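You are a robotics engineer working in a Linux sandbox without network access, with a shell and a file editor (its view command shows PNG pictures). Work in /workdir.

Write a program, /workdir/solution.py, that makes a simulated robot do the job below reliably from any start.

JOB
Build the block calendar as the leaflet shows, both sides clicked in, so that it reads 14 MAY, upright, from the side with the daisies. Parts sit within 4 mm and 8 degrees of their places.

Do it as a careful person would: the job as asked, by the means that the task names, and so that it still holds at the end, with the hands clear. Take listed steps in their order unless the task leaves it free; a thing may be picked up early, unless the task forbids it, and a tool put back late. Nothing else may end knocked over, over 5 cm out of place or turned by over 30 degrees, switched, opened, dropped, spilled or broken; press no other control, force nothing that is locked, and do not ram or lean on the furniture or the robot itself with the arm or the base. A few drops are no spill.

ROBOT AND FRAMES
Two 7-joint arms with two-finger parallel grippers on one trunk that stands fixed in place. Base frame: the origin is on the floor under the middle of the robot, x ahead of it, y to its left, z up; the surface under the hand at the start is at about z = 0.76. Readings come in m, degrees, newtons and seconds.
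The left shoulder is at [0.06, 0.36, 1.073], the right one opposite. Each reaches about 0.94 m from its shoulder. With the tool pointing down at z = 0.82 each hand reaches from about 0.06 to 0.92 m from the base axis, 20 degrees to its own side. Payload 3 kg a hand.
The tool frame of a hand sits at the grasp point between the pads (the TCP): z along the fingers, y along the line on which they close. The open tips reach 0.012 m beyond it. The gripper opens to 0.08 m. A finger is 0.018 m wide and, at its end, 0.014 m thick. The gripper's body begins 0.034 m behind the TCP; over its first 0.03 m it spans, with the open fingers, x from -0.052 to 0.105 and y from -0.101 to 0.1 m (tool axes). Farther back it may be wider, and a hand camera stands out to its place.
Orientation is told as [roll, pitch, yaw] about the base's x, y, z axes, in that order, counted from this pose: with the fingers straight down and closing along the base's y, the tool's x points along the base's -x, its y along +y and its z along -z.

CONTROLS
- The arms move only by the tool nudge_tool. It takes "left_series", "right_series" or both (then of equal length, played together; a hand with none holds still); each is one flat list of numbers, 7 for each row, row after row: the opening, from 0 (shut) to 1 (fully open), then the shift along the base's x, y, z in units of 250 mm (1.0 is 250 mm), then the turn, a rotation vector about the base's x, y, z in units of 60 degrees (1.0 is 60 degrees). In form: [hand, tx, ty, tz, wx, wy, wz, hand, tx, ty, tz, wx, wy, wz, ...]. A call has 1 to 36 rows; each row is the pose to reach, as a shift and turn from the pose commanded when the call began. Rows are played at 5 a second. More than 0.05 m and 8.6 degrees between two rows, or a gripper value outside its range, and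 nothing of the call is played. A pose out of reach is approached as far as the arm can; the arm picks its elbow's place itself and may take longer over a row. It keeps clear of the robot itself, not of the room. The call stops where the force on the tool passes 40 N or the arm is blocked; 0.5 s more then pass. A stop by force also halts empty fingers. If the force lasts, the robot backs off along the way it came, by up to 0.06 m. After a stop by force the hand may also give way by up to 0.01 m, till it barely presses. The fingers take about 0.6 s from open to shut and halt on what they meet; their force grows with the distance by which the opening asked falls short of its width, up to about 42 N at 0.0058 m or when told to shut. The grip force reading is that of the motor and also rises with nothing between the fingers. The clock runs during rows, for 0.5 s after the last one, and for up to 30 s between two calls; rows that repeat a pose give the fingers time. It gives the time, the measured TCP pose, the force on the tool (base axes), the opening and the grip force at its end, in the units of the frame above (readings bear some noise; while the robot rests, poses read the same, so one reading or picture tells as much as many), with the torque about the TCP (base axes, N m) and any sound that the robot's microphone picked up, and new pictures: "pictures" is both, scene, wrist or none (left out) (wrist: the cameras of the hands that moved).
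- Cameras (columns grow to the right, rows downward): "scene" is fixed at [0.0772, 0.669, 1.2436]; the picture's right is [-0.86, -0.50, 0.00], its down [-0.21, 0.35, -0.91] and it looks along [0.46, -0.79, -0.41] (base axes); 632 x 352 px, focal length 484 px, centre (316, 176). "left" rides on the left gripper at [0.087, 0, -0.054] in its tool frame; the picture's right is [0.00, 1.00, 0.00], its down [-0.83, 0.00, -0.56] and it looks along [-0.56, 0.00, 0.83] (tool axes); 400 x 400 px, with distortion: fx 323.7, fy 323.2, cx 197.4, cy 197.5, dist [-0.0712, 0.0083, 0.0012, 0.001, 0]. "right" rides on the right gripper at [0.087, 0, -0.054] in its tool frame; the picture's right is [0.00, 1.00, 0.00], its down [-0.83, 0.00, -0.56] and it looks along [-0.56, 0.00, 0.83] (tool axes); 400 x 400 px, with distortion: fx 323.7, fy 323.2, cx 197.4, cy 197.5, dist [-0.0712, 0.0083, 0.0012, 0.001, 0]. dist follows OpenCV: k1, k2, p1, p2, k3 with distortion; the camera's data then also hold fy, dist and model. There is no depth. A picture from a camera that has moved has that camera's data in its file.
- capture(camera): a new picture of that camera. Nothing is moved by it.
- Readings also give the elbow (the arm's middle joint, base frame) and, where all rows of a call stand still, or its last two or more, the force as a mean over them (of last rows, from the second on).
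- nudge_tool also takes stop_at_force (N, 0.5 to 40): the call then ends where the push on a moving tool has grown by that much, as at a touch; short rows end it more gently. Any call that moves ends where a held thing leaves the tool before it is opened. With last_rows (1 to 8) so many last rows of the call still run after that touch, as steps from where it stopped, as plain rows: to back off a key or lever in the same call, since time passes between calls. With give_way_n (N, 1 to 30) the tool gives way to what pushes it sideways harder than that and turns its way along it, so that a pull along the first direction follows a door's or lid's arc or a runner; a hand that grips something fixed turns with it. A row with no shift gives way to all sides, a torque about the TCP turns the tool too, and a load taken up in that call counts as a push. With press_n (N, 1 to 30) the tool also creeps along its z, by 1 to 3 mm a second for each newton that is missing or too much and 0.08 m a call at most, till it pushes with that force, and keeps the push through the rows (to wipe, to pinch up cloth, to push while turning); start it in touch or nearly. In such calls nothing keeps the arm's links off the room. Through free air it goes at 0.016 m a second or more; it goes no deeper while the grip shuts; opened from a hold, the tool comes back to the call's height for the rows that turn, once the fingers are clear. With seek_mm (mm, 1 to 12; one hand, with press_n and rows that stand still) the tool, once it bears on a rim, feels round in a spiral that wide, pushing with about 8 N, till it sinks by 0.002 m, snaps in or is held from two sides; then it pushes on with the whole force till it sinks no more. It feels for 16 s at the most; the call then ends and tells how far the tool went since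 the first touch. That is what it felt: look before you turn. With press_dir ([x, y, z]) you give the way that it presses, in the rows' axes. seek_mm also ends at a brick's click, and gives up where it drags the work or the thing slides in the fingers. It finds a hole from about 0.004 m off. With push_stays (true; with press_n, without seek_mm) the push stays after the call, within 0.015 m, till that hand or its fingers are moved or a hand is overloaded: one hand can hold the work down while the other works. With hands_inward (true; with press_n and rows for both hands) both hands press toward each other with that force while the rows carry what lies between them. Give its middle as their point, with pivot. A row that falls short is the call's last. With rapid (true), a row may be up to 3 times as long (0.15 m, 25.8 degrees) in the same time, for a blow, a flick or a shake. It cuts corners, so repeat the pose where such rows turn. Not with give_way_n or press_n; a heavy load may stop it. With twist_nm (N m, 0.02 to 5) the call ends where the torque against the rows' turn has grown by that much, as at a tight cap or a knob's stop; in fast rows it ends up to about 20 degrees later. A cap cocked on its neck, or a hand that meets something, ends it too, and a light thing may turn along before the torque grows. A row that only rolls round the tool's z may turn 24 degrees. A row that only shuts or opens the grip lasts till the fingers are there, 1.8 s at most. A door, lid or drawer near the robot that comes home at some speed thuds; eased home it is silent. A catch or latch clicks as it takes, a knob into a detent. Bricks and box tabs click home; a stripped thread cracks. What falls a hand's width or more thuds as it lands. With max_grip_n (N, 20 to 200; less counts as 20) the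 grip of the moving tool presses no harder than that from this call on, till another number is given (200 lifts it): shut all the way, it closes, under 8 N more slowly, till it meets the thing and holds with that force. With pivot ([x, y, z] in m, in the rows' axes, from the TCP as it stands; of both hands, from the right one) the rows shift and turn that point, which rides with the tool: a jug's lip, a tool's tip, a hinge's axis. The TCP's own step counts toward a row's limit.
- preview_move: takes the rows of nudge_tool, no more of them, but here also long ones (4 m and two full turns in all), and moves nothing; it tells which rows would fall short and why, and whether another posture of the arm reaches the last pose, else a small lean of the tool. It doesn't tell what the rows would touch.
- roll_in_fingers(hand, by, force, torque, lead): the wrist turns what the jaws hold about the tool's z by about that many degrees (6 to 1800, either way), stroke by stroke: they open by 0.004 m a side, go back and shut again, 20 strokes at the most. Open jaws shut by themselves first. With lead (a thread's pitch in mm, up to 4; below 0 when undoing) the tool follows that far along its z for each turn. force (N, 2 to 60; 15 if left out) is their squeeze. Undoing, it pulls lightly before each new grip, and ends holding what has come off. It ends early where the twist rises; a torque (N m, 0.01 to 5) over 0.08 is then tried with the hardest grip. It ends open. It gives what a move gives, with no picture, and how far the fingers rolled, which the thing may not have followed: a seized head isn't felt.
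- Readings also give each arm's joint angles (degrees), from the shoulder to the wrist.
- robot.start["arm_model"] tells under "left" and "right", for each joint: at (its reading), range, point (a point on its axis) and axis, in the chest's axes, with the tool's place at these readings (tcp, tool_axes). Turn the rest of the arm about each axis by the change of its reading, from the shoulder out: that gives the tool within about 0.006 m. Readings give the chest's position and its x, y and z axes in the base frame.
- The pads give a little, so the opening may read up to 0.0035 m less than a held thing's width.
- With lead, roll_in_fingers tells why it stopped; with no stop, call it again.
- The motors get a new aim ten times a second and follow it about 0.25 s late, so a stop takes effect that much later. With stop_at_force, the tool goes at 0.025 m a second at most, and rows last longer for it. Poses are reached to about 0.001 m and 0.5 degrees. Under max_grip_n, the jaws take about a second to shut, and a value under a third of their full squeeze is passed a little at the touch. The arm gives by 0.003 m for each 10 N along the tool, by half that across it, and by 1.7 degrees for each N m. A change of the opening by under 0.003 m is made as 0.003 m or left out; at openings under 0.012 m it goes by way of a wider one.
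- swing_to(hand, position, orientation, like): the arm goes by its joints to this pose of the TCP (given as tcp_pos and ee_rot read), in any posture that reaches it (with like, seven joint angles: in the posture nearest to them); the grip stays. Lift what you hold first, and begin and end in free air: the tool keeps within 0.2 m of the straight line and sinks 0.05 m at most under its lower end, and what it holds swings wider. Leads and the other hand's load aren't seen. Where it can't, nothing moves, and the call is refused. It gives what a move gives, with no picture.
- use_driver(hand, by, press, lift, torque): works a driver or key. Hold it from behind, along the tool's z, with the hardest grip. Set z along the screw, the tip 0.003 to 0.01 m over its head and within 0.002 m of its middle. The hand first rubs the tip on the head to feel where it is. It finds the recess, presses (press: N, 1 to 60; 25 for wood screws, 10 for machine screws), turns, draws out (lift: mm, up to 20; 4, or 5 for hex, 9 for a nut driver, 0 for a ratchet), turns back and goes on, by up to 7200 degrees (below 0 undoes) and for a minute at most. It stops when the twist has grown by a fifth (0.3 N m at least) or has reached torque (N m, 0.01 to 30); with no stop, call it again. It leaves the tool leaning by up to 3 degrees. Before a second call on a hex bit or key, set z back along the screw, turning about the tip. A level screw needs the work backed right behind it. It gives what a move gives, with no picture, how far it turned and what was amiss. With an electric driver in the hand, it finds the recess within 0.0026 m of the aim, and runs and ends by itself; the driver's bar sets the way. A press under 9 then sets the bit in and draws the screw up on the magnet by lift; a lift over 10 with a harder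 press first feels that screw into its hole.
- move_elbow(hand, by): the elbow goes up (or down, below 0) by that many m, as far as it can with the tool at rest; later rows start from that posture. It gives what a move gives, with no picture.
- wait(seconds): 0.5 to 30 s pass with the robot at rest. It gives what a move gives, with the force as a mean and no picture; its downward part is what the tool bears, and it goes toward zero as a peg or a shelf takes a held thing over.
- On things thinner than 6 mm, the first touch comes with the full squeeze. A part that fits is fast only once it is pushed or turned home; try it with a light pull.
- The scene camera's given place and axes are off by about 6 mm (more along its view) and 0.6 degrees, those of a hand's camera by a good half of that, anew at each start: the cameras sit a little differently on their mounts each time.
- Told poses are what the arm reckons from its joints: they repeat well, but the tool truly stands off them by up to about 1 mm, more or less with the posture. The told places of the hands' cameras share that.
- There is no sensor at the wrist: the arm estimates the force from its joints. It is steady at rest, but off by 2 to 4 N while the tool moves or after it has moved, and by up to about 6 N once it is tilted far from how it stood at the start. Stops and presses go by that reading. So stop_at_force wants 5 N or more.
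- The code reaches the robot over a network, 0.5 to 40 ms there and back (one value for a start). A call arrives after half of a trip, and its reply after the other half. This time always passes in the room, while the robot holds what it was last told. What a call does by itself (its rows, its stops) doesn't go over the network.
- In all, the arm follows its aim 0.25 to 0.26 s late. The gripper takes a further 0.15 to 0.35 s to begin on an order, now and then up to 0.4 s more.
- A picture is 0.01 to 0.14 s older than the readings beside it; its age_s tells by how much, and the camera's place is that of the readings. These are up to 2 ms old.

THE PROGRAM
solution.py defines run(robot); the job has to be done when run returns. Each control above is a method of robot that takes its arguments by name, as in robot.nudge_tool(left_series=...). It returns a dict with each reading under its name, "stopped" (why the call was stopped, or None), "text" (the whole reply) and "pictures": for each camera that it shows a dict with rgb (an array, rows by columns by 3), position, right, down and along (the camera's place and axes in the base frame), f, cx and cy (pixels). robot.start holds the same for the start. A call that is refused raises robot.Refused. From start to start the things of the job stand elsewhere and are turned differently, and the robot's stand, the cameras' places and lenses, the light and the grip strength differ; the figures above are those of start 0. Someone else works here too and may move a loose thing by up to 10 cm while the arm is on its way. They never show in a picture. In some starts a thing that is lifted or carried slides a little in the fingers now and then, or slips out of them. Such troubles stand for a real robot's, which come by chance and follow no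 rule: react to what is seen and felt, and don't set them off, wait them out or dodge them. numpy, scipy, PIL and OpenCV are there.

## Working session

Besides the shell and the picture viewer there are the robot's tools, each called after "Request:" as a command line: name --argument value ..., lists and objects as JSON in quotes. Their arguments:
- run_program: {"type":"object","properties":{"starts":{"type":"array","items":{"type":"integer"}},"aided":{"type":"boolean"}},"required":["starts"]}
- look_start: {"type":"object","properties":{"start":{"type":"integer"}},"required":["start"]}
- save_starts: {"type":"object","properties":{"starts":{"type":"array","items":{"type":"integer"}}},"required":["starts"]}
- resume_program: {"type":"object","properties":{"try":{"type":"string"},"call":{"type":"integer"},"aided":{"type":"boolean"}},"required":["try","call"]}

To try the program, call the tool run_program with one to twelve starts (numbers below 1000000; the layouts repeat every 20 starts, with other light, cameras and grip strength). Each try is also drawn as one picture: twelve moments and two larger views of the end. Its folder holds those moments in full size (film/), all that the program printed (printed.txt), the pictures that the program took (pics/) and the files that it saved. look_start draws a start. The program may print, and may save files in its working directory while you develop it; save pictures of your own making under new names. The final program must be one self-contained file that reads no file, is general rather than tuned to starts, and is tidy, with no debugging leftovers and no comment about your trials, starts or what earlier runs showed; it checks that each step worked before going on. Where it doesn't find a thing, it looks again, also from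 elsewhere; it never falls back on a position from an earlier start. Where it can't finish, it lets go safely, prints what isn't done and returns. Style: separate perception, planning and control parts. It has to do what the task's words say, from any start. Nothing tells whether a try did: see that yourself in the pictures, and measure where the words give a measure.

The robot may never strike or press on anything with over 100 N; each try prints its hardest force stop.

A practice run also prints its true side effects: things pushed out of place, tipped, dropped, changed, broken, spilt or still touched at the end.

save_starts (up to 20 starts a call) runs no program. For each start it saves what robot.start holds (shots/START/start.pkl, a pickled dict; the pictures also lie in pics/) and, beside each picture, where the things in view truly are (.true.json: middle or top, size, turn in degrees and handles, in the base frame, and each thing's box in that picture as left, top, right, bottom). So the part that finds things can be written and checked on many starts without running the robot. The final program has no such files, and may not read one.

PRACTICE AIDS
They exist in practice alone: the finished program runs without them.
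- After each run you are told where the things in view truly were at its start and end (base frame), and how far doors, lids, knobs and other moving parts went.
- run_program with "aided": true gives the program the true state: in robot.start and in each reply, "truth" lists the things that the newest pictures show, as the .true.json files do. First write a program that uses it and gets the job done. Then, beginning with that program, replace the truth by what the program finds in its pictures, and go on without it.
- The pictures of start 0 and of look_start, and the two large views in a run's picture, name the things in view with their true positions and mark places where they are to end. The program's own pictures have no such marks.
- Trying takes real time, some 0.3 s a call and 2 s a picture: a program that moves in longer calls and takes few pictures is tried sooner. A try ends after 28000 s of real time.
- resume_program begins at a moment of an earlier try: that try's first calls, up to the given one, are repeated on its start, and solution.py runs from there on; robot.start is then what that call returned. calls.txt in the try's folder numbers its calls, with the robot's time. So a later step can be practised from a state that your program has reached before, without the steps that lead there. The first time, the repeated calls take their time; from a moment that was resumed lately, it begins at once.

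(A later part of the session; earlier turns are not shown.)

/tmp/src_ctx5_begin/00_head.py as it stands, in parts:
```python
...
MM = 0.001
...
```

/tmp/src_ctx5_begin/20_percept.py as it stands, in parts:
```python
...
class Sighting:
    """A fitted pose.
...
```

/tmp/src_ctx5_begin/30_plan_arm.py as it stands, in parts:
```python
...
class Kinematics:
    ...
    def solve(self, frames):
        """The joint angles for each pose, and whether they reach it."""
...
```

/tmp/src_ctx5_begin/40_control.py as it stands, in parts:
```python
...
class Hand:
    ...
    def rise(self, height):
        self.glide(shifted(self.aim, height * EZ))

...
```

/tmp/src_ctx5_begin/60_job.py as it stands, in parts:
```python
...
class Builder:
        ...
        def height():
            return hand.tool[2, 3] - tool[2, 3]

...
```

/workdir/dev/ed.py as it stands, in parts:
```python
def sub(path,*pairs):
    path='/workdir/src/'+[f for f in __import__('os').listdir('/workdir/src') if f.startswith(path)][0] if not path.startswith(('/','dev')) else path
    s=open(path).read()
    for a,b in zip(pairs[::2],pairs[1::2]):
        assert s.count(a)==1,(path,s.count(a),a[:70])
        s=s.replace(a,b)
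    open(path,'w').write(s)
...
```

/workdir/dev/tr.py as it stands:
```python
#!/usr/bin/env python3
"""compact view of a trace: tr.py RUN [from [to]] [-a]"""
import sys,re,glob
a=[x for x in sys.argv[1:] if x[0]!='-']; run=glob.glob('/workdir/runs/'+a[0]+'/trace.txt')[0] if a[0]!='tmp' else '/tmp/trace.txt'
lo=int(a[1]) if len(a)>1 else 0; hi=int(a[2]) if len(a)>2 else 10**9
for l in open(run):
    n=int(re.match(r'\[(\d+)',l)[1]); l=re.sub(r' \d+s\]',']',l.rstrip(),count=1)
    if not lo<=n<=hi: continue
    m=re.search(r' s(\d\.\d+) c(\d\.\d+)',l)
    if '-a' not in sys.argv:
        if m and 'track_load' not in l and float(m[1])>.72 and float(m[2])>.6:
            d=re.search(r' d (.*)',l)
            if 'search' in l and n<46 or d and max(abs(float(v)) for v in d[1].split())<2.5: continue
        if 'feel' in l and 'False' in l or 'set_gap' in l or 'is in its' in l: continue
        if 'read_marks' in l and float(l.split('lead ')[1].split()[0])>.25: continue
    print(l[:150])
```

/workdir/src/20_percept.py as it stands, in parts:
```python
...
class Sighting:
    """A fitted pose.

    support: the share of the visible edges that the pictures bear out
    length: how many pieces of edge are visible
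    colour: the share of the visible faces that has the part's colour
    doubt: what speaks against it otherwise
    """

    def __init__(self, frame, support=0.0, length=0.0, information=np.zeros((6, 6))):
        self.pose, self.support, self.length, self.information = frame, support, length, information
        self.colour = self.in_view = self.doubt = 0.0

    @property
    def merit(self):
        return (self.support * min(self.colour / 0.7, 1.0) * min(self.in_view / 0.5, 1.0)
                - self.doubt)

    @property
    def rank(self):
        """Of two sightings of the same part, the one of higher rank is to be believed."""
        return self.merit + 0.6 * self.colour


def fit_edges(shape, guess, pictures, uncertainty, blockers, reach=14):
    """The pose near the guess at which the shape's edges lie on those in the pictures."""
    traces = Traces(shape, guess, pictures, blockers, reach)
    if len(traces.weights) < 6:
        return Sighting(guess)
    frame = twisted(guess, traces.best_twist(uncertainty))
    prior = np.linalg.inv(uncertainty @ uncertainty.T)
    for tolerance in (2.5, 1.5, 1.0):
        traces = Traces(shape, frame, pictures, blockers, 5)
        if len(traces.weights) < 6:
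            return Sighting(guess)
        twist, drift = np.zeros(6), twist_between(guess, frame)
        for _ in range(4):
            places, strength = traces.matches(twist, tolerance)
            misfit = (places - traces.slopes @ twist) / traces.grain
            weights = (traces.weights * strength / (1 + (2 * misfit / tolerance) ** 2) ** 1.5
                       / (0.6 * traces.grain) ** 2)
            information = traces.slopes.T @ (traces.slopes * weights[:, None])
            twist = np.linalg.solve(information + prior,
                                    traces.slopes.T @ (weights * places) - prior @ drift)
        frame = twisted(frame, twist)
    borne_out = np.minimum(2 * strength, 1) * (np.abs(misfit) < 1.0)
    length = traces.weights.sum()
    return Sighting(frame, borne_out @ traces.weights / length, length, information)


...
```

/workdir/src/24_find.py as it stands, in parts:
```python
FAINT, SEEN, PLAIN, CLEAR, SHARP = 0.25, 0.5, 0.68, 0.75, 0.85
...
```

```bash
cd /workdir; cat src/50_cell.py
```

```text
class Cell:
    """Both hands and the scene: gets a hand somewhere safely and keeps the scene up to date."""

    CLOSE_UP = (0.15, 0.19)

    def __init__(self, robot):
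        self.hands = [Hand(robot, "left"), Hand(robot, "right")]
        self.first_pictures = [hand.picture(robot.start["pictures"][hand.name])
                               for hand in self.hands]
        self.scene = None
        self.active = self.hands[0]
        self.calendar_strayed = False

    def other(self, hand):
        return self.hands[1 - self.hands.index(hand)]

    def obstacles(self, hand):
        return self.scene.obstacles([hand.load.part] if hand.load else [])

    def route(self, hand, goal):
        other = self.other(hand)
        obstacles = Boxes.union([self.obstacles(hand), other.body().moved(other.aim)])
        for margin in (15 * MM, 7 * MM, 2 * MM):
            waypoints = plan_route(hand.kinematics, hand.aim, goal, hand.body(), obstacles, margin)
            if waypoints is not None:
                return waypoints
        raise Setback(f"the {hand.name} hand has no clear way")

    def park(self, hand):
        home = tool_pose((0.42, 0.52 * hand.side, 1.05), 0)
        if distance_and_angle(hand.aim, home)[0] > 0.02:
            hand.travel(self.route(hand, home))

    def move(self, hand, goal):
        self.park(self.other(hand))
        self.active = hand
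        if hand.wound_up and not hand.load:
            self.park(hand)
            hand.unwind()
        hand.travel(self.route(hand, goal))

    def look_at(self, points, distances=CLOSE_UP, hands=None, earlier=(), without=(),
                facing=None):
        """A picture that shows as much of the points as it can, unlike the earlier pictures."""
        scene, target, options = self.scene, np.mean(points, axis=0), []
        blockers = view_blockers(scene, without)
        for hand in hands or [hand for hand in self.hands if hand.load] or self.hands:
            frames = viewpoints(hand, target, distances, self.obstacles(hand))
            if (hand is self.active and not earlier and not hand.load
                    and aims_at(hand, target, max(distances))):
                frames = np.concatenate([frames, hand.aim[None]])
            cameras = frames @ hand.camera_on_tool
            hidden = np.array([blockers.hide(points, eye).mean() for eye in cameras[:, :3, 3]])
            costs = effort(hand, frames) + 25 * hidden + (30 if earlier else 4) * (hand is not self.active)
            if facing is not None:
                costs += 60 * (cameras[:, :3, 2] @ facing)
            for picture in earlier:
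                costs += 40 * np.maximum(cameras[:, :3, 2] @ picture.camera[:3, 2] - 0.75, 0)
            options += zip(costs, itertools.repeat(hand), frames)
        for _, hand, frame in sorted(options, key=lambda option: option[0])[:8]:
            try:
                if distance_and_angle(frame, hand.aim) > (1 * MM, 0):
                    self.move(hand, frame)
                return hand.look()
            except Setback:
                if hand.reply["stopped"]:
                    raise
        raise Setback("no hand gets a view")

    def look_at_front(self, earlier):
        """A picture that shows the calendar's date and month."""
        faces = np.array([(x, -13, z) for x in (-34, 0, 34) for z in (3, 20, 44)]) * MM
        return self.look_at(apply(self.scene.poses[PLINTH], faces), earlier=earlier,
                            facing=-self.scene.poses[PLINTH][:3, 1])

    def find_board(self):
        pictures = list(self.first_pictures)
        for ahead in (0.58, 0.7, 0.47):
            for hand in self.hands:
                hand.travel([hand.aim, tool_pose((ahead, 0.2 * hand.side, 1.14), 0, 18)])
                pictures.append(hand.look())
            board = find_board(pictures)
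            if board is not None:
                self.scene = Scene(board)
                return
        raise Setback("the work board isn't in sight")

    def scan(self, hand, shift=0):
        """Pictures from above of the hand's half of the board."""
        spots = [(-hand.side * along, shift, 0) for along in (0.21, 0.04)]
        return [self.look_at(apply(self.scene.board, [spot]), (0.3, 0.34), [hand])
                for spot in spots]

    def calibrate(self, hand, floor_doubt):
        """Finds the plinth and, from views all round it, how the hand's camera sits."""
        scene = self.scene
        for _ in range(3):
            overview = self.scan(hand)
            sighting = search(PLINTH, overview, scene)
            if sighting.merit < SEEN:
                overview = self.scan(hand, 0.04) + self.scan(self.other(hand), 0.04)
                sighting = search(PLINTH, overview, scene)
            if sighting.merit < SEEN:
                continue
            scene.poses[PLINTH] = sighting.pose
            pictures = []
            for view in calibration_views(hand, sighting.pose[:3, 3], scene.obstacles()):
                self.move(hand, view)
                pictures.append(hand.look())
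            scene.poses[PLINTH] = facing_right(sighting.pose, pictures, scene)
            plinth = hand.mount.calibrate(pictures, scene, floor_doubt)
            if plinth is not None:
                scene.poses[PLINTH] = plinth
                floor = plinth[2, 3] - BASE.depth(np.eye(3))
                scene.move_board(shifted(scene.board, (floor - scene.floor) * EZ))
                return overview
        raise Setback("the plinth isn't seen well enough")

    def survey(self):
        """Finds the board, sets up both cameras and notes where the parts lie."""
        self.find_board()
        scene = self.scene
        for side, seat in zip((RIGHT_SIDE, LEFT_SIDE), RACK_SEATS):
            scene.poses[side] = scene.rack @ seat
        pictures = self.calibrate(self.hands[0], 1 * MM) + self.calibrate(self.hands[1], 0.2 * MM)
        board = fit_edges(BOARD, scene.board, pictures, spread((4, 4, 0.1), (0.01, 0.01, 0.5)),
                          view_blockers(scene, []))
        scene.move_board(pose((*board.pose[:2, 3], scene.floor), levelled(board.pose[:3, :3])))
        seen = self.observe(pictures)
        for part in STEPS:
            if part.shape is not SIDE and not (part in seen and seen[part].merit > PLAIN):
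                with contextlib.suppress(Setback):
                    self.locate(part)

    def observe(self, pictures, wanted=None):
        """Brings the scene up to date with the pictures. Returns the sightings by part."""
        scene, seen = self.scene, {}
        held = {hand.load.part: hand.tool @ hand.load.pose for hand in self.hands if hand.load}
        scene.poses.update(held)
        calendar = track_calendar(scene.poses[PLINTH], pictures, scene)
        if calendar.support > 0.62 and calendar.length > 25:
            scene.move_plinth(calendar.pose)
            seen[PLINTH] = calendar
            self.calendar_strayed = False
        elif calendar.support < SEEN and calendar.length > 40:
            self.calendar_strayed = True
        for part in reversed(STEPS):
            if part in held or (part is not wanted and (part in scene.built or part.shape is SIDE)):
                continue
            sighting = self._follow(part, pictures, part is wanted)
            if sighting.merit > SEEN:
                seen[part] = sighting
        return seen

    def _follow(self, part, pictures, wanted):
        """Looks for the part where it was, and elsewhere in the pictures if it isn't there."""
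        scene, known = self.scene, part in self.scene.poses
        sought, nearby = wanted and part not in scene.built, known and not wanted
        sighting = track(part, scene.poses[part], pictures, scene) if known else Sighting(None)
        if sighting.merit < (SHARP if sought else SEEN):
            found = search(part, pictures, scene, 0.13 if nearby else np.inf)
            if found.merit > (CLEAR if nearby else SEEN) and found.rank > sighting.rank + 0.1:
                level = track(part, found.pose, pictures, scene)
                sighting = level if level.rank > found.rank - 0.05 else found
        if sought and sighting.merit < CLEAR:
            patch = find_patch(part, pictures, scene)
            gone = sighting.pose is None or (sighting.in_view > 0.7 and sighting.colour < 0.25)
            if patch is None and gone:
                scene.forget(part)
            elif patch is not None and (
                    gone or distance_and_angle(patch, sighting.pose)[0] > part.shape.radius):
                scene.note(part, patch)
                return Sighting(None)
        if sighting.merit > SEEN and (not nearby or sighting.in_view > 0.8):
            scene.note(part, sighting.pose)
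        return sighting

    def hunt(self, part):
        """Looks for a lost part: first where it was, then all over, following ever fainter leads."""
        scene, lead = self.scene, Sighting(None)
        looks = [(functools.partial(self.scan, hand, shift), enough) for shift in (0, 0.07, -0.07)
                 for hand, enough in ((self.active, SEEN), (self.other(self.active), FAINT))]
        if part in scene.last_seen:
            below = [(*scene.last_seen[part][:2, 3], scene.floor)]
            looks.insert(0, (lambda: [self.look_at(below, (0.24, 0.3))], 0.4))
        for look, enough in looks:
            with contextlib.suppress(Setback):
                pictures = look()
                if part not in self.observe(pictures, part):
                    lead = best_of([lead, search(part, pictures, scene)])
            if part not in scene.poses and lead.merit > enough:
                scene.note(part, lead.pose)
            if part in scene.poses:
                scene.leads[part] = scene.poses[part][:3, 3]
                return
        scene.false_leads[part].clear()
        raise Setback(f"the {part.name} isn't in sight")

    def locate(self, part):
        """Looks at the part from close by until its pose, and what it reads, are sure."""
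        scene, pictures = self.scene, []
        for _ in range(9):
            if part not in scene.poses:
                self.hunt(part)
                pictures = []
            try:
                pictures.append(self.look_at(apply(scene.poses[part], part.shape.corners),
                                             earlier=pictures, without=[part]))
                if self._sure_of(part, pictures) and self.reads(part, pictures):
                    scene.leads.pop(part, None)
                    scene.false_leads[part].clear()
                    return
            except Setback:
                scene.forget(part)
        raise Setback(f"the {part.name} isn't seen well enough")

    def _sure_of(self, part, pictures):
        """One picture will do for a part that plainly lies level; else it takes two or three."""
        scene, before = self.scene, self.scene.poses[part]
        sighting = self.observe(pictures[-1:], part).get(part)
        if part not in scene.poses:
            return False
        plain = sighting and sighting.merit > PLAIN and scene.is_settled(part, sighting.pose)
        if distance_and_angle(before, scene.poses[part])[0] > (0.02 if plain else 0.06):
            pictures.clear()
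            return False
        if plain or len(pictures) < 2:
            return plain
        sighting = search_tumbled(part, scene.poses[part], pictures[-3:], scene)
        if sighting.merit > SEEN:
            scene.note(part, sighting.pose)
        elif len(pictures) > 2:
            scene.forget(part)
        return sighting.merit > SEEN

    def reads(self, part, pictures):
        """Sets the part's pose by its marks. Tells whether it is known which face is which."""
        scene = self.scene
        if part.marks:
            frame, lead = read_marks(part, scene.poses[part], pictures, view_blockers(scene, [part]))
            surprise = part in scene.read and distance_and_angle(frame, scene.poses[part])[1] > 10
            if lead > READ[part.shape] * (2 if surprise else 1):
                scene.poses[part] = frame
                scene.read.add(part)
            elif lead > READ[part.shape]:
                scene.read.discard(part)
        return not part.marks or part in scene.read

    def locate_gift_box(self):
        """Looks behind the board's right corner, so that the hands may come closer there."""
        scene, pictures = self.scene, []
        corner = apply(scene.board, [(BOARD_SIZE[0] / 2 + 0.04, BOARD_SIZE[1] / 2 + 0.06, 0.04)])
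        for _ in range(2):
            pictures.append(self.look_at(corner, (0.26, 0.32), earlier=pictures))
        sighting = search_gift_box(pictures, scene)
        if sighting.merit > 0.4:
            scene.gift_box = sighting.pose

    def locate_calendar(self):
        """Looks at the calendar, and for it if it has been moved."""
        scene, pictures = self.scene, []
        for distances in ((0.2, 0.3), (0.2, 0.3), (0.3, 0.38), (0.2, 0.3), (0.2, 0.3)):
            pictures.append(self.look_at(apply(scene.poses[PLINTH], BASE.corners), distances,
                                         earlier=pictures, without=[PLINTH] + scene.built))
            if PLINTH in self.observe(pictures[-1:]):
                return
            sighting = search_calendar(pictures[-1], scene)
            if sighting.merit > 0.35:
                scene.move_plinth(sighting.pose)
                pictures = []
        raise Setback("the calendar isn't seen well enough")
```

```bash
cd /workdir; cat src/60_job.py; cat /tmp/c5.py
```

```text
# ======================================================================================
# Job
# ======================================================================================

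class Builder:
    """Does the leaflet's steps in order, and takes up again whatever didn't come off."""

    ROUNDS = 60
    SETBACKS = 12

    def __init__(self, robot):
        self.cell = Cell(robot)
        self.clicked = set()
        self.mishaps = collections.defaultdict(list)
        self.setbacks = collections.Counter()

    @property
    def scene(self):
        return self.cell.scene

    def missing(self):
        return [part for part in STEPS if self.scene is None or part not in self.scene.built]

    def build(self):
        self.cell.survey()
        for _ in range(self.ROUNDS):
            part = next(iter(self.missing()), None)
            try:
                self.free_hands()
                if part is not None:
                    self.advance(part)
                elif self.inspect():
                    return
            except Setback as setback:
                print(f"Trying again: {setback}.")
                self.setbacks[part] += 1
                if self.setbacks[part] > self.SETBACKS:
                    raise
        raise Setback("it takes too many goes")

    def sits(self, part, distance=2.5 * MM, angle=4.0):
        twist = self.scene.misplacement(part)
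        return (np.linalg.norm(twist[:3]) < distance
                and np.degrees(np.linalg.norm(twist[3:])) < angle
                and (part.shape is not SIDE or part in self.clicked))

    def advance(self, part):
        """Looks at the part and does the one thing that brings it nearer to its place."""
        cell, scene = self.cell, self.scene
        cell.locate(part)
        if cell.calendar_strayed:
            cell.locate_calendar()
            cell.locate(part)
        if self.sits(part):
            scene.built.append(part)
            print(f"The {part.name} is in its place.")
        elif (plan := plan_push(part, scene, cell.hands)) is not None:
            self.push(part, plan)
        elif (other := in_the_way(part, scene, cell.hands)) is not None:
            cell.locate(other)
            self.transfer(other, self.planner(other).aside())
        else:
            self.transfer(part, self.planner(part).onward())

    def planner(self, part):
        return TransferPlanner(part, self.scene, self.cell.hands, self.mishaps[part])

    def transfer(self, part, options):
        if not options:
            if self.scene.gift_box is None:
                self.cell.locate_gift_box()
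            raise Setback(f"there is no way to move the {part.name}")
        hand, grasp, width, target, final = options[0]
        attempt = (hand, self.scene.poses[part] @ grasp)
        try:
            self.pick(hand, part, grasp, width)
            self.put(hand, target, final)
        except Setback:
            self.mishaps[part].append(attempt)
            raise

    def pick(self, hand, part, grasp, width):
        cell, scene = self.cell, self.scene
        planned = scene.poses[part]
        cell.move(hand, way_in(planned @ grasp)[0])
        picture = hand.look()
        if part not in cell.observe([picture], part):
            raise Setback(f"the {part.name} isn't where it was")
        cell.reads(part, [picture])
        distance, angle = distance_and_angle(planned, scene.poses[part])
        if distance > 8 * MM or angle > 8:
            raise Setback(f"the {part.name} isn't where it was")
        tool = scene.poses[part] @ grasp
        gap = widest_gap(tool, width, scene.obstacles([part]))
        if gap is None:
            raise Setback(f"there is no room for the fingers at the {part.name}")

        hand.set_gap(gap)
        if hand.feel(*way_in(tool)[1:]):
            hand.back_off()
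            raise Setback(f"the hand touched something above the {part.name}")
        hand.set_gap(0)
        if not -3.5 * MM < hand.gap - width < 1.5 * MM:
            hand.set_gap(max(gap, hand.gap + SLACK))
            hand.back_off()
            raise Setback(f"the fingers didn't close on the {part.name}")
        hand.load = Load(part, inverse(grasp), width)
        hand.rise(lift_over(part, scene.poses[part], scene.things([part])))
        hand.check_hold()

    def measure_load(self, hand):
        """Sees how the part sits in the fingers. Returns the parts that the picture shows."""
        cell, scene, part = self.cell, self.scene, hand.load.part
        hand.check_hold()
        picture = hand.look()
        sighting = track_load(part, picture.tool @ hand.load.pose, picture, scene)
        if sighting.support < SEEN:
            return set()
        hand.load = hand.load._replace(pose=inverse(picture.tool) @ sighting.pose)
        return {part, *cell.observe([picture])}

    def destination(self, part, planned):
        """The pose in which to let the part go in the calendar, as the calendar now stands."""
        scene = self.scene
        target = least_turned(scene.set_downs(part), planned)
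        if part.shape is CUBE:
            shift = -0.3 * MM if part is PINK_CUBE else (scene.misplacement(PINK_CUBE)[0] - 1 * MM) / 2
            target = shifted(target, scene.poses[PLINTH][:3, 0] * shift)
        return target

    def put(self, hand, target, final):
        cell, scene, part = self.cell, self.scene, hand.load.part
        looked = False
        for _ in range(5):
            lift = lift_over(part, target, scene.things([part])) * EZ
            cell.move(hand, shifted(target @ inverse(hand.load.pose), lift))
            seen = self.measure_load(hand)
            if part not in seen:
                raise Setback(f"the {part.name} doesn't sit in the fingers as it should")
            if final and PLINTH not in seen and (cell.calendar_strayed or not looked):
                cell.locate_calendar()
                looked, target = True, self.destination(part, target)
                continue
            if final:
                target = self.destination(part, target)
            tool = target @ inverse(hand.load.pose)
            if not fits(hand, tool, hand.load.width + SLACK, scene.obstacles([part])):
                raise Setback(f"the hand has no room to set the {part.name} down")
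            if distance_and_angle(hand.aim, shifted(tool, lift)) > (6 * MM, 0):
                continue
            if self.lower(hand, tool, lift, final):
                self.let_go(hand)
                return
            hand.rise(lift[2])
        raise Setback(f"the {part.name} doesn't go down into its place")

    def lower(self, hand, tool, lift, final):
        """Brings the held part down. Tells whether it arrived."""
        part, clicks = hand.load.part, hand.clicks
        way = [shifted(tool, lift - 3 * MM * EZ), shifted(tool, -0.5 * MM * EZ)]
        if final and part is PINK_CUBE:
            inward = 2.5 * MM * self.scene.poses[PLINTH][:3, 0]
            way[:1] = [shifted(way[0], inward), shifted(tool, inward + 4 * MM * EZ),
                       shifted(tool, 3 * MM * EZ)]
        if final and part.shape is BAR:
            bar = AskewBar(part, tool @ hand.load.pose, self.scene)
            across = (bar.play + 1 * MM) * bar.lead * self.scene.poses[PLINTH][:3, 0]
            way[1:] = [shifted(tool, 1.5 * MM * EZ), shifted(tool, across + 1.5 * MM * EZ),
                       shifted(way[1], across)]
        hand.feel(*way, stride=3.5 * MM)
        hand.check_hold()

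        def height():
            return hand.tool[2, 3] - tool[2, 3]

        if final and part.shape is SIDE:
            for force in (12, 18):
                if 7 * MM < height() < 12 * MM:
                    hand.press(force)
            if 7 * MM < height() < 12 * MM:
                hand.seek()
            for force in (27, 36):
                if height() < 7 * MM and hand.clicks == clicks:
                    hand.press(force)
            if hand.clicks > clicks:
                self.clicked.add(part)
            return part in self.clicked
        if 5 * MM < height() < 15 * MM and (part.shape is SIDE or (part is ROOF and final)):
            hand.seek()
        return height() < 5 * MM

    def let_go(self, hand):
        part, scene = hand.load.part, self.scene
        scene.poses[part] = scene.settled(part, hand.tool @ hand.load.pose)
        gap = widest_gap(hand.aim, hand.load.width, scene.obstacles([part]))
        hand.set_gap(gap or hand.load.width + SLACK)
        hand.load = None
        hand.back_off()
        hand.set_gap(WIDEST_GAP)

    def push(self, part, plan):
        """Makes one stroke that takes a bar toward its place."""
        cell, scene, hand = self.cell, self.scene, plan.hand
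        planned = next_stroke(part, scene)
        start, end = push_ends(planned, plan.tool)
        cell.move(hand, way_in(start)[0])
        if self.contradicts(hand.look(), part):
            raise Setback(f"the {part.name} isn't where it was")
        hand.set_gap(plan.gap)
        touched = hand.feel(*way_in(start)[1:])
        if not touched:
            hand.feel(end, force=10, stride=3 * MM)
            hand.glide(shifted(hand.aim, -2 * MM * planned.start[:3, 1]))
            scene.poses[part] = (
                shifted(scene.poses[part], (planned.length - 4.5 * MM) * planned.start[:3, 1])
                if planned.sideways else part.nearest_variant(scene.place(part), scene.poses[part]))
        hand.back_off()
        hand.set_gap(WIDEST_GAP)
        if touched:
            raise Setback(f"the hand touched something beside the {part.name}")

    def contradicts(self, picture, part):
        """Tells whether the picture shows the calendar or the part other than they were seen."""
        cell, scene = self.cell, self.scene
        before = {thing: scene.poses[thing] for thing in (PLINTH, part)}
        cell.observe([picture], part)
        return cell.calendar_strayed or any(
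            thing not in scene.poses or distance_and_angle(frame, scene.poses[thing])[0] > 3 * MM
            for thing, frame in before.items())

    def inspect(self):
        """Looks the finished calendar over from the daisies. What is amiss is to be done again."""
        cell, scene = self.cell, self.scene
        pictures = []
        for _ in range(3):
            pictures.append(cell.look_at_front(pictures))
            if PLINTH not in cell.observe(pictures[-1:]):
                cell.locate_calendar()
                pictures = []
                continue
            amiss = [part for part in STEPS if not self.looks_right(part, pictures)]
            if not amiss:
                return True
        if pictures:
            scene.built = [part for part in scene.built if part in (GREEN_BAR, ORANGE_BAR)
                           or STEPS.index(part) < STEPS.index(amiss[0])]
            scene.read.difference_update(amiss)
        raise Setback("the calendar doesn't look as the leaflet shows")

    def looks_right(self, part, pictures):
        """Tells whether the part is in its place and reads right, as far as it shows at all."""
        scene = self.scene
        if part in (GREEN_BAR, ORANGE_BAR):
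            return True
        sighting = track(part, scene.poses[part], pictures, scene)
        if sighting.support < SEEN or sighting.colour < 0.3:
            return False
        scene.poses[part] = sighting.pose
        blockers = view_blockers(scene, [part])
        return self.sits(part, 3.5 * MM, 6.0) and all(
            sum(mark_evidence(part.shape, sighting.pose, mark, picture, blockers)
                for picture in pictures) > 0 for mark in part.marks[:1])

    def free_hands(self):
        """Sets down what a hand still holds, or notes that it is gone."""
        for hand in self.cell.hands:
            if hand.load and not hand.lost_load:
                self.put_down(hand)
            if hand.load:
                self.scene.drop(hand.load.part, hand.tool @ hand.load.pose)
                hand.load = None
            if hand.opening < WIDEST_GAP:
                hand.set_gap(WIDEST_GAP)

    def put_down(self, hand):
        """Sets the held part down on the board; by feel alone if it isn't seen in the fingers."""
        scene, part = self.scene, hand.load.part
        scene.poses[part] = hand.aim @ hand.load.pose
        target = plan_put_down(hand, scene)
        self.cell.move(hand, shifted(target @ inverse(hand.load.pose), HOVER * EZ))
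        self.measure_load(hand)
        tool = target @ inverse(hand.load.pose)
        if not fits(hand, tool, hand.load.width + SLACK, scene.obstacles([part])):
            tool = shifted(hand.aim, -HOVER * EZ)
        hand.feel(tool)
        self.let_go(hand)

    def finish(self):
        """Leaves both hands empty and out of the way."""
        for _ in range(3 * (self.scene is not None)):
            try:
                self.free_hands()
                for hand in (self.cell.active, self.cell.other(self.cell.active)):
                    self.cell.park(hand)
                return
            except Setback as setback:
                print(f"Clearing the hands again: {setback}.")


def run(robot):
    builder = Builder(robot)
    try:
        builder.build()
        print("The calendar is built and reads 14 MAY.")
    except Setback as setback:
        print(f"Not finished, as {setback}. Not in place: "
              + ", ".join(part.name for part in builder.missing()) + ".")
    finally:
        builder.finish()
exec(open('/workdir/dev/lib.py').read())
import re,scipy.linalg as sl
def firm(shape,frame,pics,blockers):
    tr=Traces(shape,frame,pics,blockers,5); pl,stg=tr.matches(np.zeros(6),1.0); b=np.minimum(2*stg,1)*(np.abs(pl/tr.grain)<1)
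    d=tr.slopes[:,:2]/np.linalg.norm(tr.slopes[:,:3],axis=1,keepdims=True)
    E=d.T@(d*tr.weights[:,None]); F=d.T@(d*(tr.weights*b)[:,None])
    return sl.eigh(F,E+2*np.eye(2))[0][0],np.linalg.eigvalsh(F)[0],np.linalg.eigvalsh(E)[0]
R=[]
for run in ['029_start21','029_start24','029_start28','028_start5','028_start7','027_start9','027_start14']:
    L=open('runs/'+run+'/trace.txt').read().split('\n')
    cs=sorted({int(l[1:].split()[0]) for l in L if 'track_load' in l}&{int(l[1:].split()[0]) for l in L if 'track_calendar' in l})
    for c in cs:
        sc,H,pic=moment(run,c); p=pic(c); ld=[h for h in H if h.load]
        if not ld: continue
        h=ld[0]; sc.poses[h.load.part]=p.tool@h.load.pose
        s=track_calendar(sc.poses[PLINTH],[p],sc)
        if s.length<=25 or s.support<.62: continue
        sides=[q for q in sc.built if q.shape is SIDE]; whole=copy.copy(BASE)
        whole.edges=np.concatenate([apply(q.place,q.shape.edges) for q in [PLINTH]+sides]); whole.solids=Boxes.union([BASE.solids,built_up(sc)])
        f=firm(whole,s.pose,[p],view_blockers(sc,[PLINTH]+sc.built)); t=p.truth.get('calendar plinth')
        R.append((round(f[0],2),round(f[1],1),round(f[2],1),round(s.support,2),run,c,h.load.part.name,t and round(np.linalg.norm(s.pose[:2,3]-t['centre'][:2])*1000,1)))
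R.sort()
for r in R[:16]: print(*r)
print(len(R),np.percentile([r[0] for r in R],[25,50,75]))
```

```bash
cd /workdir; cp -r src /tmp/src_ctx6_begin; cat dev/ed.py; cat dev/lib.py; cat dev/chaos.py; cat dev/mk.sh dev/mkc.sh; cat dev/build.py
```

```text
def sub(path,*pairs):
    path='/workdir/src/'+[f for f in __import__('os').listdir('/workdir/src') if f.startswith(path)][0] if not path.startswith(('/','dev')) else path
    s=open(path).read()
    for a,b in zip(pairs[::2],pairs[1::2]):
        assert s.count(a)==1,(path,s.count(a),a[:70])
        s=s.replace(a,b)
    open(path,'w').write(s)
def swap(path,start,end,new):
    """replace from the line that starts with `start` up to (not including) `end` (None = end of file)"""
    path='/workdir/src/'+[f for f in __import__('os').listdir('/workdir/src') if f.startswith(path)][0]
    s=open(path).read(); assert s.count(start)==1,(path,s.count(start),start); i=s.index(start); j=len(s) if end is None else s.index(end,i+1)
    open(path,'w').write(s[:i]+new+s[j:])
import sys,glob,pickle,json,time,os
sys.path.insert(0,'/workdir/dev')
for _f in sorted(glob.glob('/workdir/src/*.py')): exec(compile(open(_f).read(),_f,'exec'))
from mont import *
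np.set_printoptions(precision=3,suppress=True,linewidth=160)
exec(open('/workdir/dev/logrobot.py').read())
def load_log(run):
    f=open(run+'/log.pkl','rb'); start=pickle.load(f); calls=[]
    try:
        while True: calls.append(pickle.load(f))
    except (EOFError,pickle.UnpicklingError): pass
    files={k:sorted(glob.glob('%s/pics/*_%s.png'%(run,k)),key=lambda f:int(os.path.basename(f).split('_')[0])) for k in('left','right','scene')}
    def fill(rep,n):
        for k,v in rep['pictures'].items(): v['file']=files[k].pop(0); v['rgb']=cv2.imread(v['file'])[:,:,::-1].copy()
    fill(start,0)
    for name,n,k,rep in calls:
        if isinstance(rep,dict): fill(rep,n)
    return start,calls
def all_truth(n):
    d={}
    for f in glob.glob('/workdir/shots/%d/pics/*.true.json'%n):
        for t in json.load(open(f))['things']: d[(t['name'],tuple(t['centre']))]=t
    return list(d.values())
class Stub: pass
def load_collect(run):
    start,calls=load_log(run); r=Stub(); r.start=start; H={h:Hand(r,h) for h in('left','right')}
    pics=[('start',h,H[h].picture(start['pictures'][h])) for h in H]; truth={}
    for name,n,k,rep in [('',0,0,start)]+calls:
        if name=='capture': last=rep
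        if name=='note': pics.append((k['tag'],k['hand'],H[k['hand']].picture(last['pictures'][k['hand']])))
        elif 'truth' in rep:
            for t in rep['truth']: truth[t['name'],round(t['centre'][1],2) if 'side' in t['name'] else 0]=t
    return H,pics,true_scene(list(truth.values())),truth
def fmt(tw): return ' '.join('%5.1f'%v for v in np.r_[tw[:3]*1000,np.degrees(tw[3:])])
def draw(pic,items,scale=2,g=.7):
    im=cv2.resize(gam(pic.rgb,g),None,fx=scale,fy=scale,interpolation=cv2.INTER_CUBIC)
    for shape,frame,*rest in items:
        E=apply(frame,shape.edges); t=np.linspace(0,1,25)[:,None]
        P=(E[:,:1]+t*(E[:,1:]-E[:,:1])).reshape(-1,3)
        P=P[pic.shows(P,Boxes.union([shape.solids.moved(frame)]+rest))]
        for u in pic.project(P): cv2.circle(im,tuple(int(v) for v in (u+.5)*scale),0,(255,0,0),-1)
    return im
COLLECT=['runs/011_start0','runs/011_start12']+sorted(glob.glob('runs/012_start*'))

class EndOfLog(BaseException): pass
class Replay:
    """feeds a logged try back to the program; stops at call `until` or where the program does something else"""
    class Refused(Exception): pass
    def __init__(s,run,until=10**9,tol=.02):
        s.start,calls=load_log(run); s.calls=[c for c in calls if c[0]!='note']; s.n=0; s.t=0; s.until=until; s.truth=s.start.get('truth'); s.tol=tol
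    def __getattr__(s,name):
        def call(**k):
            if s.n>=min(len(s.calls),s.until): raise EndOfLog('end at %d'%s.n)
            nm,n,kk,rep=s.calls[s.n]
            same=nm==name and set(kk)==set(k) and all(len(k[a])==len(kk[a]) and np.abs(np.array(k[a])-kk[a]).max()<s.tol for a in k if 'series' in a)
            if s.tol>9: same=nm==name
            if not same: raise EndOfLog('diverged at %d: %s'%(n,name))
            s.n+=1
            if isinstance(rep,str): raise s.Refused(rep)
            s.t=rep.get('t',s.t); s.truth=rep.get('truth',s.truth); return rep
        return call
def replay(run_,until=10**9,trace=False,tol=.02):
    global BUILDER,ROBOT
    ROBOT=Replay(run_,until,tol)
    try:
        if trace: exec(open('/workdir/dev/trace.py').read(),globals()); run(ROBOT)
        else: BUILDER=Builder(ROBOT); BUILDER.build()
    except EndOfLog as e: print(str(e))
    return BUILDER

BYNAME={p.name:p for p in STEPS+[PLINTH]}
def moment(run,n):
    """scene before the observation at call n, hands, and a function that gives the picture of any call"""
    run=glob.glob('/workdir/runs/'+run)[0]; st,calls=load_log(run); f=open(run+'/scenes.pkl','rb'); best=None
    try:
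        while True:
            s=pickle.load(f)
            if s[0]>n: break
            if best is None or s[0]>best[0]: best=s
    except EOFError: pass
    r=Stub(); r.start=st; H=[Hand(r,h) for h in('left','right')]
    sc=Scene(best[1]); sc.poses={BYNAME[k]:v for k,v in best[2].items()}; sc.built=[BYNAME[k] for k in best[3]]; sc.read={BYNAME[k] for k in best[4]}; sc.gift_box=best[6]
    def note(upto):
        for name,k,kw,rep in calls:
            if k<=upto and isinstance(rep,dict) and 'left_tcp_pos' in rep:
                for h in H: h._note(rep); h.aim=h.tool
    for h,c,l in zip(H,best[5],best[7]): h.mount.correction=c; h.mount.slack=1.5*MM; h.load=l and Load(BYNAME[l[0]],l[1],l[2])
    def pic(k):
        note(k); rep=[c for c in calls if c[1]==k and c[0]=='capture'][0][3]; name=list(rep['pictures'])[0]
        p=H[name=='right'].picture(rep['pictures'][name]); p.truth={t['name']:t for t in rep.get('truth',[])}; note(n); return p
    note(n); return sc,H,pic
_run2=run
def run(robot):
    """dev only: lets go of carried parts at random moments, to exercise the recovery"""
    rng=np.random.default_rng(int(robot.start['pictures']['scene']['rgb'].sum())%100003+CHAOS_SEED)
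    plan={p:('rise' if rng.random()<.35 else 'travel') for p in STEPS if rng.random()<CHAOS_P}
    oldplay=Hand._play; state={}
    def play(h,frames,**k):
        frames=list(frames)
        if h.load and not k and not h.lost_load and plan.get(h.load.part)==state.get('phase') and h.load.part in plan:
            i=int(rng.integers(len(frames)//2 if state['phase']=='rise' else 2,max(len(frames)-1,3)))
            del plan[h.load.part]
            if not oldplay(h,frames[:i]): return False
            h.opening=min(h.load.width+.012,.08); h._call((frames[i:]+frames[-1:]*4)[:4]); h.set_gap(0)
            TRACE('CHAOS dropped',h.load.part.name,state['phase'],h.tool[:3,3].round(3))
            if not h.lost_load: return oldplay(h,frames[-1:]) if distance_and_angle(h.aim,frames[-1])[0]<.04 else False
            return False
        return oldplay(h,frames,**k)
    Hand._play=play
    for name in('rise','travel'):
        def mk(name,old):
            def new(h,*a):
                state['phase']=name
                try: return old(h,*a)
                finally: state['phase']=None
            return new
        setattr(Hand,name,mk(name,getattr(Hand,name)))
    _run2(robot)
cd /workdir; python3 dev/build.py dev/logrobot.py dev/trace.py && python3 -m pyflakes solution.py 2>/dev/null | head; python3 -c "import ast;ast.parse(open('/workdir/solution.py').read())"
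cd /workdir; echo "CHAOS_P=${1:-0.5}; CHAOS_SEED=${2:-0}" > /tmp/chaos_cfg.py; python3 dev/build.py dev/logrobot.py dev/trace.py /tmp/chaos_cfg.py dev/chaos.py; python3 -c "import ast;ast.parse(open('/workdir/solution.py').read())"
#!/usr/bin/env python3
"""build.py [extra dev files...] : concatenates src/*.py (+ extras) into solution.py"""
import sys,glob
def source(extras=()):
    return ''.join(open(f).read() for f in sorted(glob.glob('/workdir/src/*.py')))+''.join('\n\n'+open(f).read() for f in extras)
if __name__=='__main__':
    open('/workdir/solution.py','w').write(source(sys.argv[1:]))
```

```bash
cd /workdir; python3 dev/sum.py '029*' | cut -c1-220 | head -70
```

```text
029_start23 175 |  yell 229.2/34 pink 209.6/120 blue 306.0/-103 cale 141.8/0 | *63 right side slip; *100 left side slip; 135 hand touched something above left side x2; 155 left side slip; 165 there is no way to move left
029_start22 229 |  yell 186.4/-155 pink 141.2/-175 blue 304.1/-15(old) cale 320.8/88 | *59 right side slip; *100 left side slip; 130 left side isn't seen well enough x4; 216 there is no way to move left side x8; 228 Not 
029_start24 388 |  yell 1.4/0 pink 0.8/0 blue 0.6/0 cale 0.4/0 | *63 right side slip; 125 hand has no room to set left side down; 194 there is no way to move green bar x2; *249 yellow bar slip; 358 roof slip; 
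029_start28 460 |  yell 1.1/0 pink 1.3/0 blue 1.8/0 cale 1.0/0 | *60 roof slip; *120 left side slip; *241 yellow bar slip; 304 pink cube slip; *319 pink cube slip; *381 blue cube slip; 436 roof slip; 
029_start26 429 |  yell 141.0/50 pink 251.8/-179 blue 329.9/90 cale 140.2/-24 | *63 right side slip; 121 right side isn't seen well enough x2; 193 there is no way to move right side x2; 251 right side isn't seen well eno
029_start21 625 |  yell 1.1/0 pink 96.1/-60 blue 118.1/140 cale 147.7/14 | *59 right side slip; 114 right side isn't seen well enough x3; 221 right side isn't where it was x3; 321 right side isn't seen well enough; 384 r
```

```bash
cd /workdir; cat > /tmp/e15.py <<'EOF'
exec(open('/workdir/dev/ed.py').read())
sub('20_',
'''    length: how many pieces of edge are visible
''','''    length: how many pieces of edge are visible
    firmness: the support in that level direction in which it is least
''',
'''        self.colour = self.in_view = self.doubt = 0.0
''','''        self.firmness = self.colour = self.in_view = self.doubt = 0.0
''',
'''    borne_out = np.minimum(2 * strength, 1) * (np.abs(misfit) < 1.0)
    length = traces.weights.sum()
    return Sighting(frame, borne_out @ traces.weights / length, length, information)
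''','''    borne_out = traces.weights * np.minimum(2 * strength, 1) * (np.abs(misfit) < 1.0)
    length = traces.weights.sum()
    sighting = Sighting(frame, borne_out.sum() / length, length, information)
    ways = traces.slopes[:, :2].T / np.linalg.norm(traces.slopes[:, :3], axis=1)
    sighting.firmness = np.linalg.eigvals(np.linalg.solve(
        ways * traces.weights @ ways.T + 2 * np.eye(2), ways * borne_out @ ways.T)).real.min()
    return sighting
''')
sub('50_',
'''        if calendar.support > 0.62 and calendar.length > 25:
''','''        if calendar.support > 0.62 and calendar.firmness > 0.45 and calendar.length > 25:
''',
'''        elif calendar.support < SEEN and calendar.length > 40:
''','''        elif (calendar.support < SEEN or calendar.firmness < 0.35) and calendar.length > 40:
''')
sub('60_',
'''            hand.rise(lift[2])
''','''            hand.rise(lift[2])
            looked = False
''',
'''                if height() < 7 * MM and hand.clicks == clicks:
''','''                if -4 * MM < height() < 7 * MM and hand.clicks == clicks:
''')
EOF
python3 /tmp/e15.py; sh dev/mk.sh; python3 dev/tr.py 029_start23 100 175 | cut -c1-200 | head -70
```

```text
[100] CHAOS dropped left side travel [0.684 0.152 0.883]
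[100] >> Trying again: the left side slipped out of the fingers.
[104] track left side s0.35 c0.85 v0.97 n12 d -4.0 -0.3 -0.4 0.0 -0.0 -0.1
[104] search left side s1.00 c0.94 v1.00 n22 dbt0.05 at [0.672 0.129 0.785]
[106] sits left side False off 23.1 -11.2 -23.3 0.2 90.0 -0.3
[108] search roof s0.65 c0.59 v0.48 n57 dbt0.16 at [0.653 0.116 0.841]
[108] search pink cube s0.92 c0.98 v1.00 n21 dbt0.00 at [0.655 0.208 0.786]
[110] TRANSFER pink cube left w38 [ 0.  0. 11.] [0.656 0.208 0.795] yaw -49 tilt 0 -> [0.564 0.3   0.795] yaw -60 tilt 0 False
[120] track_load pink cube s0.96 c0.89 v1.00 n45 d(tool) 1.4 -0.5 -0.1 0.3 0.1 -0.2
[128] sits left side False off 23.4 -11.1 -23.4 0.4 90.1 -0.2
[128] TRANSFER left side left w42 [-12.   0. -32.] [0.673 0.16  0.797] yaw 89 tilt 37 -> [0.596 0.2   0.781] yaw -0 tilt 37 False
[134] feel left True z 0.7993 err 0.4 0.2 2.2 0.3 -0.1 -0.1 F [-1.2, -0.9, 1.3]
[135] >> Trying again: the hand touched something above the left side.
[138] sits left side False off 23.1 -11.1 -23.4 0.3 90.0 -0.5
[138] TRANSFER left side left w42 [-12.   0. -32.] [0.673 0.16  0.797] yaw 89 tilt 37 -> [0.596 0.2   0.781] yaw -0 tilt 37 False
[143] feel left True z 0.7998 err 0.2 -0.7 2.6 -0.1 0.0 -0.1 F [-0.3, -0.4, 0.8]
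[144] >> Trying again: the hand touched something above the left side.
[147] sits left side False off 23.1 -11.3 -23.3 0.2 90.0 -0.3
[147] TRANSFER left side left w42 [-12.   0. -32.] [0.673 0.16  0.797] yaw 89 tilt 37 -> [0.596 0.2   0.781] yaw -0 tilt 37 False
[155] _call left stopped in row 8 (left hand): the held thing left the tool; the commanded pose is now the measured one | -0.1 -0.2 -0.9 0.1 -0.1 -0.4
[155] >> Trying again: the left side slipped out of the fingers.
[159] track left side s0.41 c0.49 v1.00 n29 d 5.9 -0.6 0.2 -0.0 -0.0 1.6
[159] search left side s1.00 c0.92 v1.00 n21 dbt0.04 at [0.672 0.127 0.785]
[160] sits left side False off 24.4 -10.6 -23.4 0.8 90.0 -0.9
[165] search_gift_box s0.53 c0.73 v1.00 n144 at (array([ 0.8675, -0.2601,  0.8588]), np.float64(89.57204172338069))
[165] >> Trying again: there is no way to move the left side.
[167] sits left side False off 24.4 -10.6 -23.3 1.0 90.0 -0.9
[167] >> Trying again: there is no way to move the left side.
[168] sits left side False off 24.4 -10.6 -23.3 1.0 90.1 -0.9
[168] >> Trying again: there is no way to move the left side.
[169] sits left side False off 24.4 -10.5 -23.3 1.0 90.0 -0.9
[169] >> Trying again: there is no way to move the left side.
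[170] sits left side False off 24.4 -10.6 -23.3 1.0 90.1 -0.9
[170] >> Trying again: there is no way to move the left side.
[171] sits left side False off 24.4 -10.5 -23.3 1.0 90.0 -0.9
[171] >> Trying again: there is no way to move the left side.
[172] sits left side False off 24.4 -10.5 -23.3 1.0 90.0 -0.9
[172] >> Trying again: there is no way to move the left side.
[173] sits left side False off 24.4 -10.5 -23.3 1.0 90.0 -0.9
[173] >> Trying again: there is no way to move the left side.
[174] sits left side False off 24.4 -10.5 -23.3 1.0 90.0 -0.9
[174] >> Trying again: there is no way to move the left side.
[174] >> Not finished, as there is no way to move the left side. Not in place: left side, green bar, orange bar, yellow bar, pink cube, blue cube, roo
```

```bash
cd /workdir; cat dev/caps.py dev/pics.py dev/v_mom.py; ls runs/029_start23 runs/029_start23/film
```

```text
import sys,subprocess
exec(open('/workdir/dev/lib.py').read())
st,calls=load_log(glob.glob('/workdir/runs/'+sys.argv[1])[0])
c=[n for name,n,k,rep in calls if name=='capture' and int(sys.argv[2])<=n<=int(sys.argv[3])][:int(sys.argv[4]) if len(sys.argv)>4 else 6]
subprocess.run(['python3','/workdir/dev/pics.py',sys.argv[1],*map(str,c)]); print(c)
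import sys; sys.path.insert(0,'/workdir/dev')
from lib import *
run=glob.glob('/workdir/runs/'+sys.argv[1])[0]; st,calls=load_log(run); want=[int(a) for a in sys.argv[2:] if a.isdigit()]
ims=[]
for name,n,k,rep in calls:
    if n in want and isinstance(rep,dict):
        for v in rep['pictures'].values():
            im=gam(v['rgb'],.7); s=1.5 if '-b' in sys.argv else 1
            im=cv2.resize(im,None,fx=s,fy=s,interpolation=cv2.INTER_CUBIC); cv2.putText(im,str(n),(5,20),0,.7,(255,255,255),2); ims.append(im)
cols=2 if '-b' in sys.argv else 3
while len(ims)%cols and len(ims)>cols: ims.append(ims[0]*0)
cv2.imwrite('/workdir/dev/m.png',np.vstack([np.hstack(ims[i:i+cols]) for i in range(0,len(ims),cols)])[:,:,::-1])
"""v_mom.py RUN PART call…: what observe/_sure_of make of these pictures from the logged scene"""
exec(open('/workdir/dev/lib.py').read())
run,name=sys.argv[1:3]; part=BYNAME[name.replace('_',' ')]; cs=[int(a) for a in sys.argv[3:]]
sc,H,pic=moment(run,cs[0]); cell=Cell.__new__(Cell); cell.hands=H; cell.scene=sc; cell.calendar_strayed=False
for h in H: h.load=None
pics=[]
for c in cs:
    t=time.time(); p=pic(c)
    if part not in sc.poses:
        s=cell.observe([p],part).get(part) or search(part,[p],sc); ok='hunt %.2f'%s.merit
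        if s.merit>FAINT: sc.note(part,s.pose)
        pics=[]
    else: pics.append(p); ok=cell._sure_of(part,pics)
    tr=[(v['centre']) for k,v in p.truth.items() if name.split('_')[0] in k or 'side' in k and 'side' in name]
    print(c,ok,sc.poses[part][:3,3].round(4) if part in sc.poses else None,'tilt %.0f'%tilt(sc.poses[part]) if part in sc.poses else '',tr,'%.1fs'%(time.time()-t))
runs/029_start23:
calls.txt
film
film.png
log.pkl
pics
printed.txt
scenes.pkl
solution.py
trace.txt

runs/029_start23/film:
00_0s.png
01_25s.png
02_44s.png
03_64s.png
04_87s.png
05_106s.png
06_139s.png
07_168s.png
08_199s.png
09_238s.png
10_286s.png
11_330s.png
```

```bash
cd /workdir; python3 dev/caps.py 029_start23 126 170 6
```

```text
[128, 131, 138, 140, 147, 149]
```

View /workdir/dev/m.png

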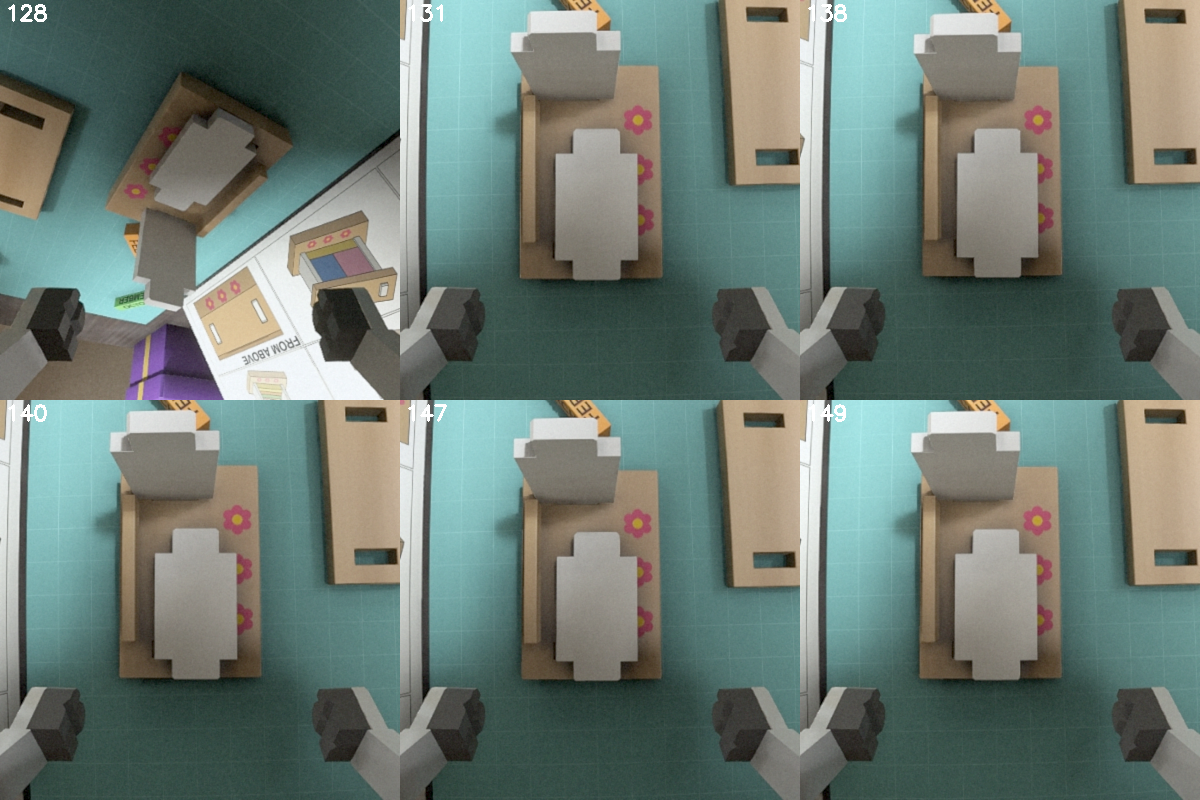

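```bash
cd /workdir; python3 dev/sum.py '02[2-8]*' | cut -c1-260; cat dev/sum.py
```

```text
022_start19 258 |  yell 2.7/1 pink 0.8/0 blue 295.0/35 cale 145.3/0 | 231 pink cube slip; 
022_start2 299 |  yell 0.4/0 pink 0.9/0 blue 1.4/0 cale 0.1/-1 | 260 roof slip x2; 
022_start1 286 |  yell 1.0/0 pink 1.5/0 blue 1.5/0 cale 1.3/0 | 170 orange bar isn't where it was; 
"""sum.py GLOB: setbacks and the end state (from the truth of the last pictures)"""
import sys,glob,re,pickle,os,itertools,numpy as np
for run in sorted(glob.glob('/workdir/runs/'+sys.argv[1]),key=os.path.getmtime):
    ev=[]
    for l in open(run+'/trace.txt'):
        n=int(re.match(r'\[(\d+)',l)[1])
        if 'CHAOS' in l: ev.append((n,'*'))
        elif '>>' in l and 'is in its' not in l and 'reads 14' not in l:
            t=l.split('>> ')[1].strip().replace('Trying again: ','').replace('the ','').replace(' slipped out of fingers',' slip').rstrip('.')
            ev.append((n,t))
    txt=''
    for t,g in itertools.groupby(ev,key=lambda e:e[1]):
        g=list(g); txt+='*' if t=='*' else '%d %s%s; '%(g[0][0],t,' x%d'%len(g) if len(g)>1 else '')
    f=open(run+'/log.pkl','rb'); pickle.load(f); tr={}; last=0
    try:
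        while True:
            name,n,k,rep=pickle.load(f); last=n
            if name=='capture' and isinstance(rep,dict):
                for t in rep.get('truth',[]): tr[t['name'] if 'side' not in t['name'] else (t['name'],n,t['centre'][1])]=(n,t)
    except EOFError: pass
    out=''
    if 'calendar plinth' in tr:
        n0,p=tr['calendar plinth']; yaw=p.get('turn',p.get('yaw_deg',p.get('yaw'))); a=np.radians(yaw); R=np.array([[np.cos(a),-np.sin(a),0],[np.sin(a),np.cos(a),0],[0,0,1]])
        for nm,pl in (('yellow month bar',(0,-4.3,8.25)),('pink date cube',(-19.4,8,33.5)),('blue date cube',(19.4,8,33.5)),('calendar roof',(0,8,62))):
            if nm in tr:
                n,t=tr[nm]; d=R.T@(np.array(t['centre'])-p['centre'])*1000-pl; y=t.get('turn',t.get('yaw_deg',t.get('yaw')))
                per=180 if 'roof' in nm else 360; dy=(y-yaw+per/2)%per-per/2
                out+=' %s %.1f/%.0f%s'%(nm.split()[0][:4],np.linalg.norm(d),dy,'' if n>last-8 else '(old)')
    print(os.path.basename(run),last,'|',out,'|',txt)Traceback (most recent call last):
  File "/workdir/dev/sum.py", line 5, in <module>
    for l in open(run+'/trace.txt'):
             ~~~~^^^^^^^^^^^^^^^^^^
FileNotFoundError: [Errno 2] No such file or directory: '/workdir/runs/023_start12/trace.txt'
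```

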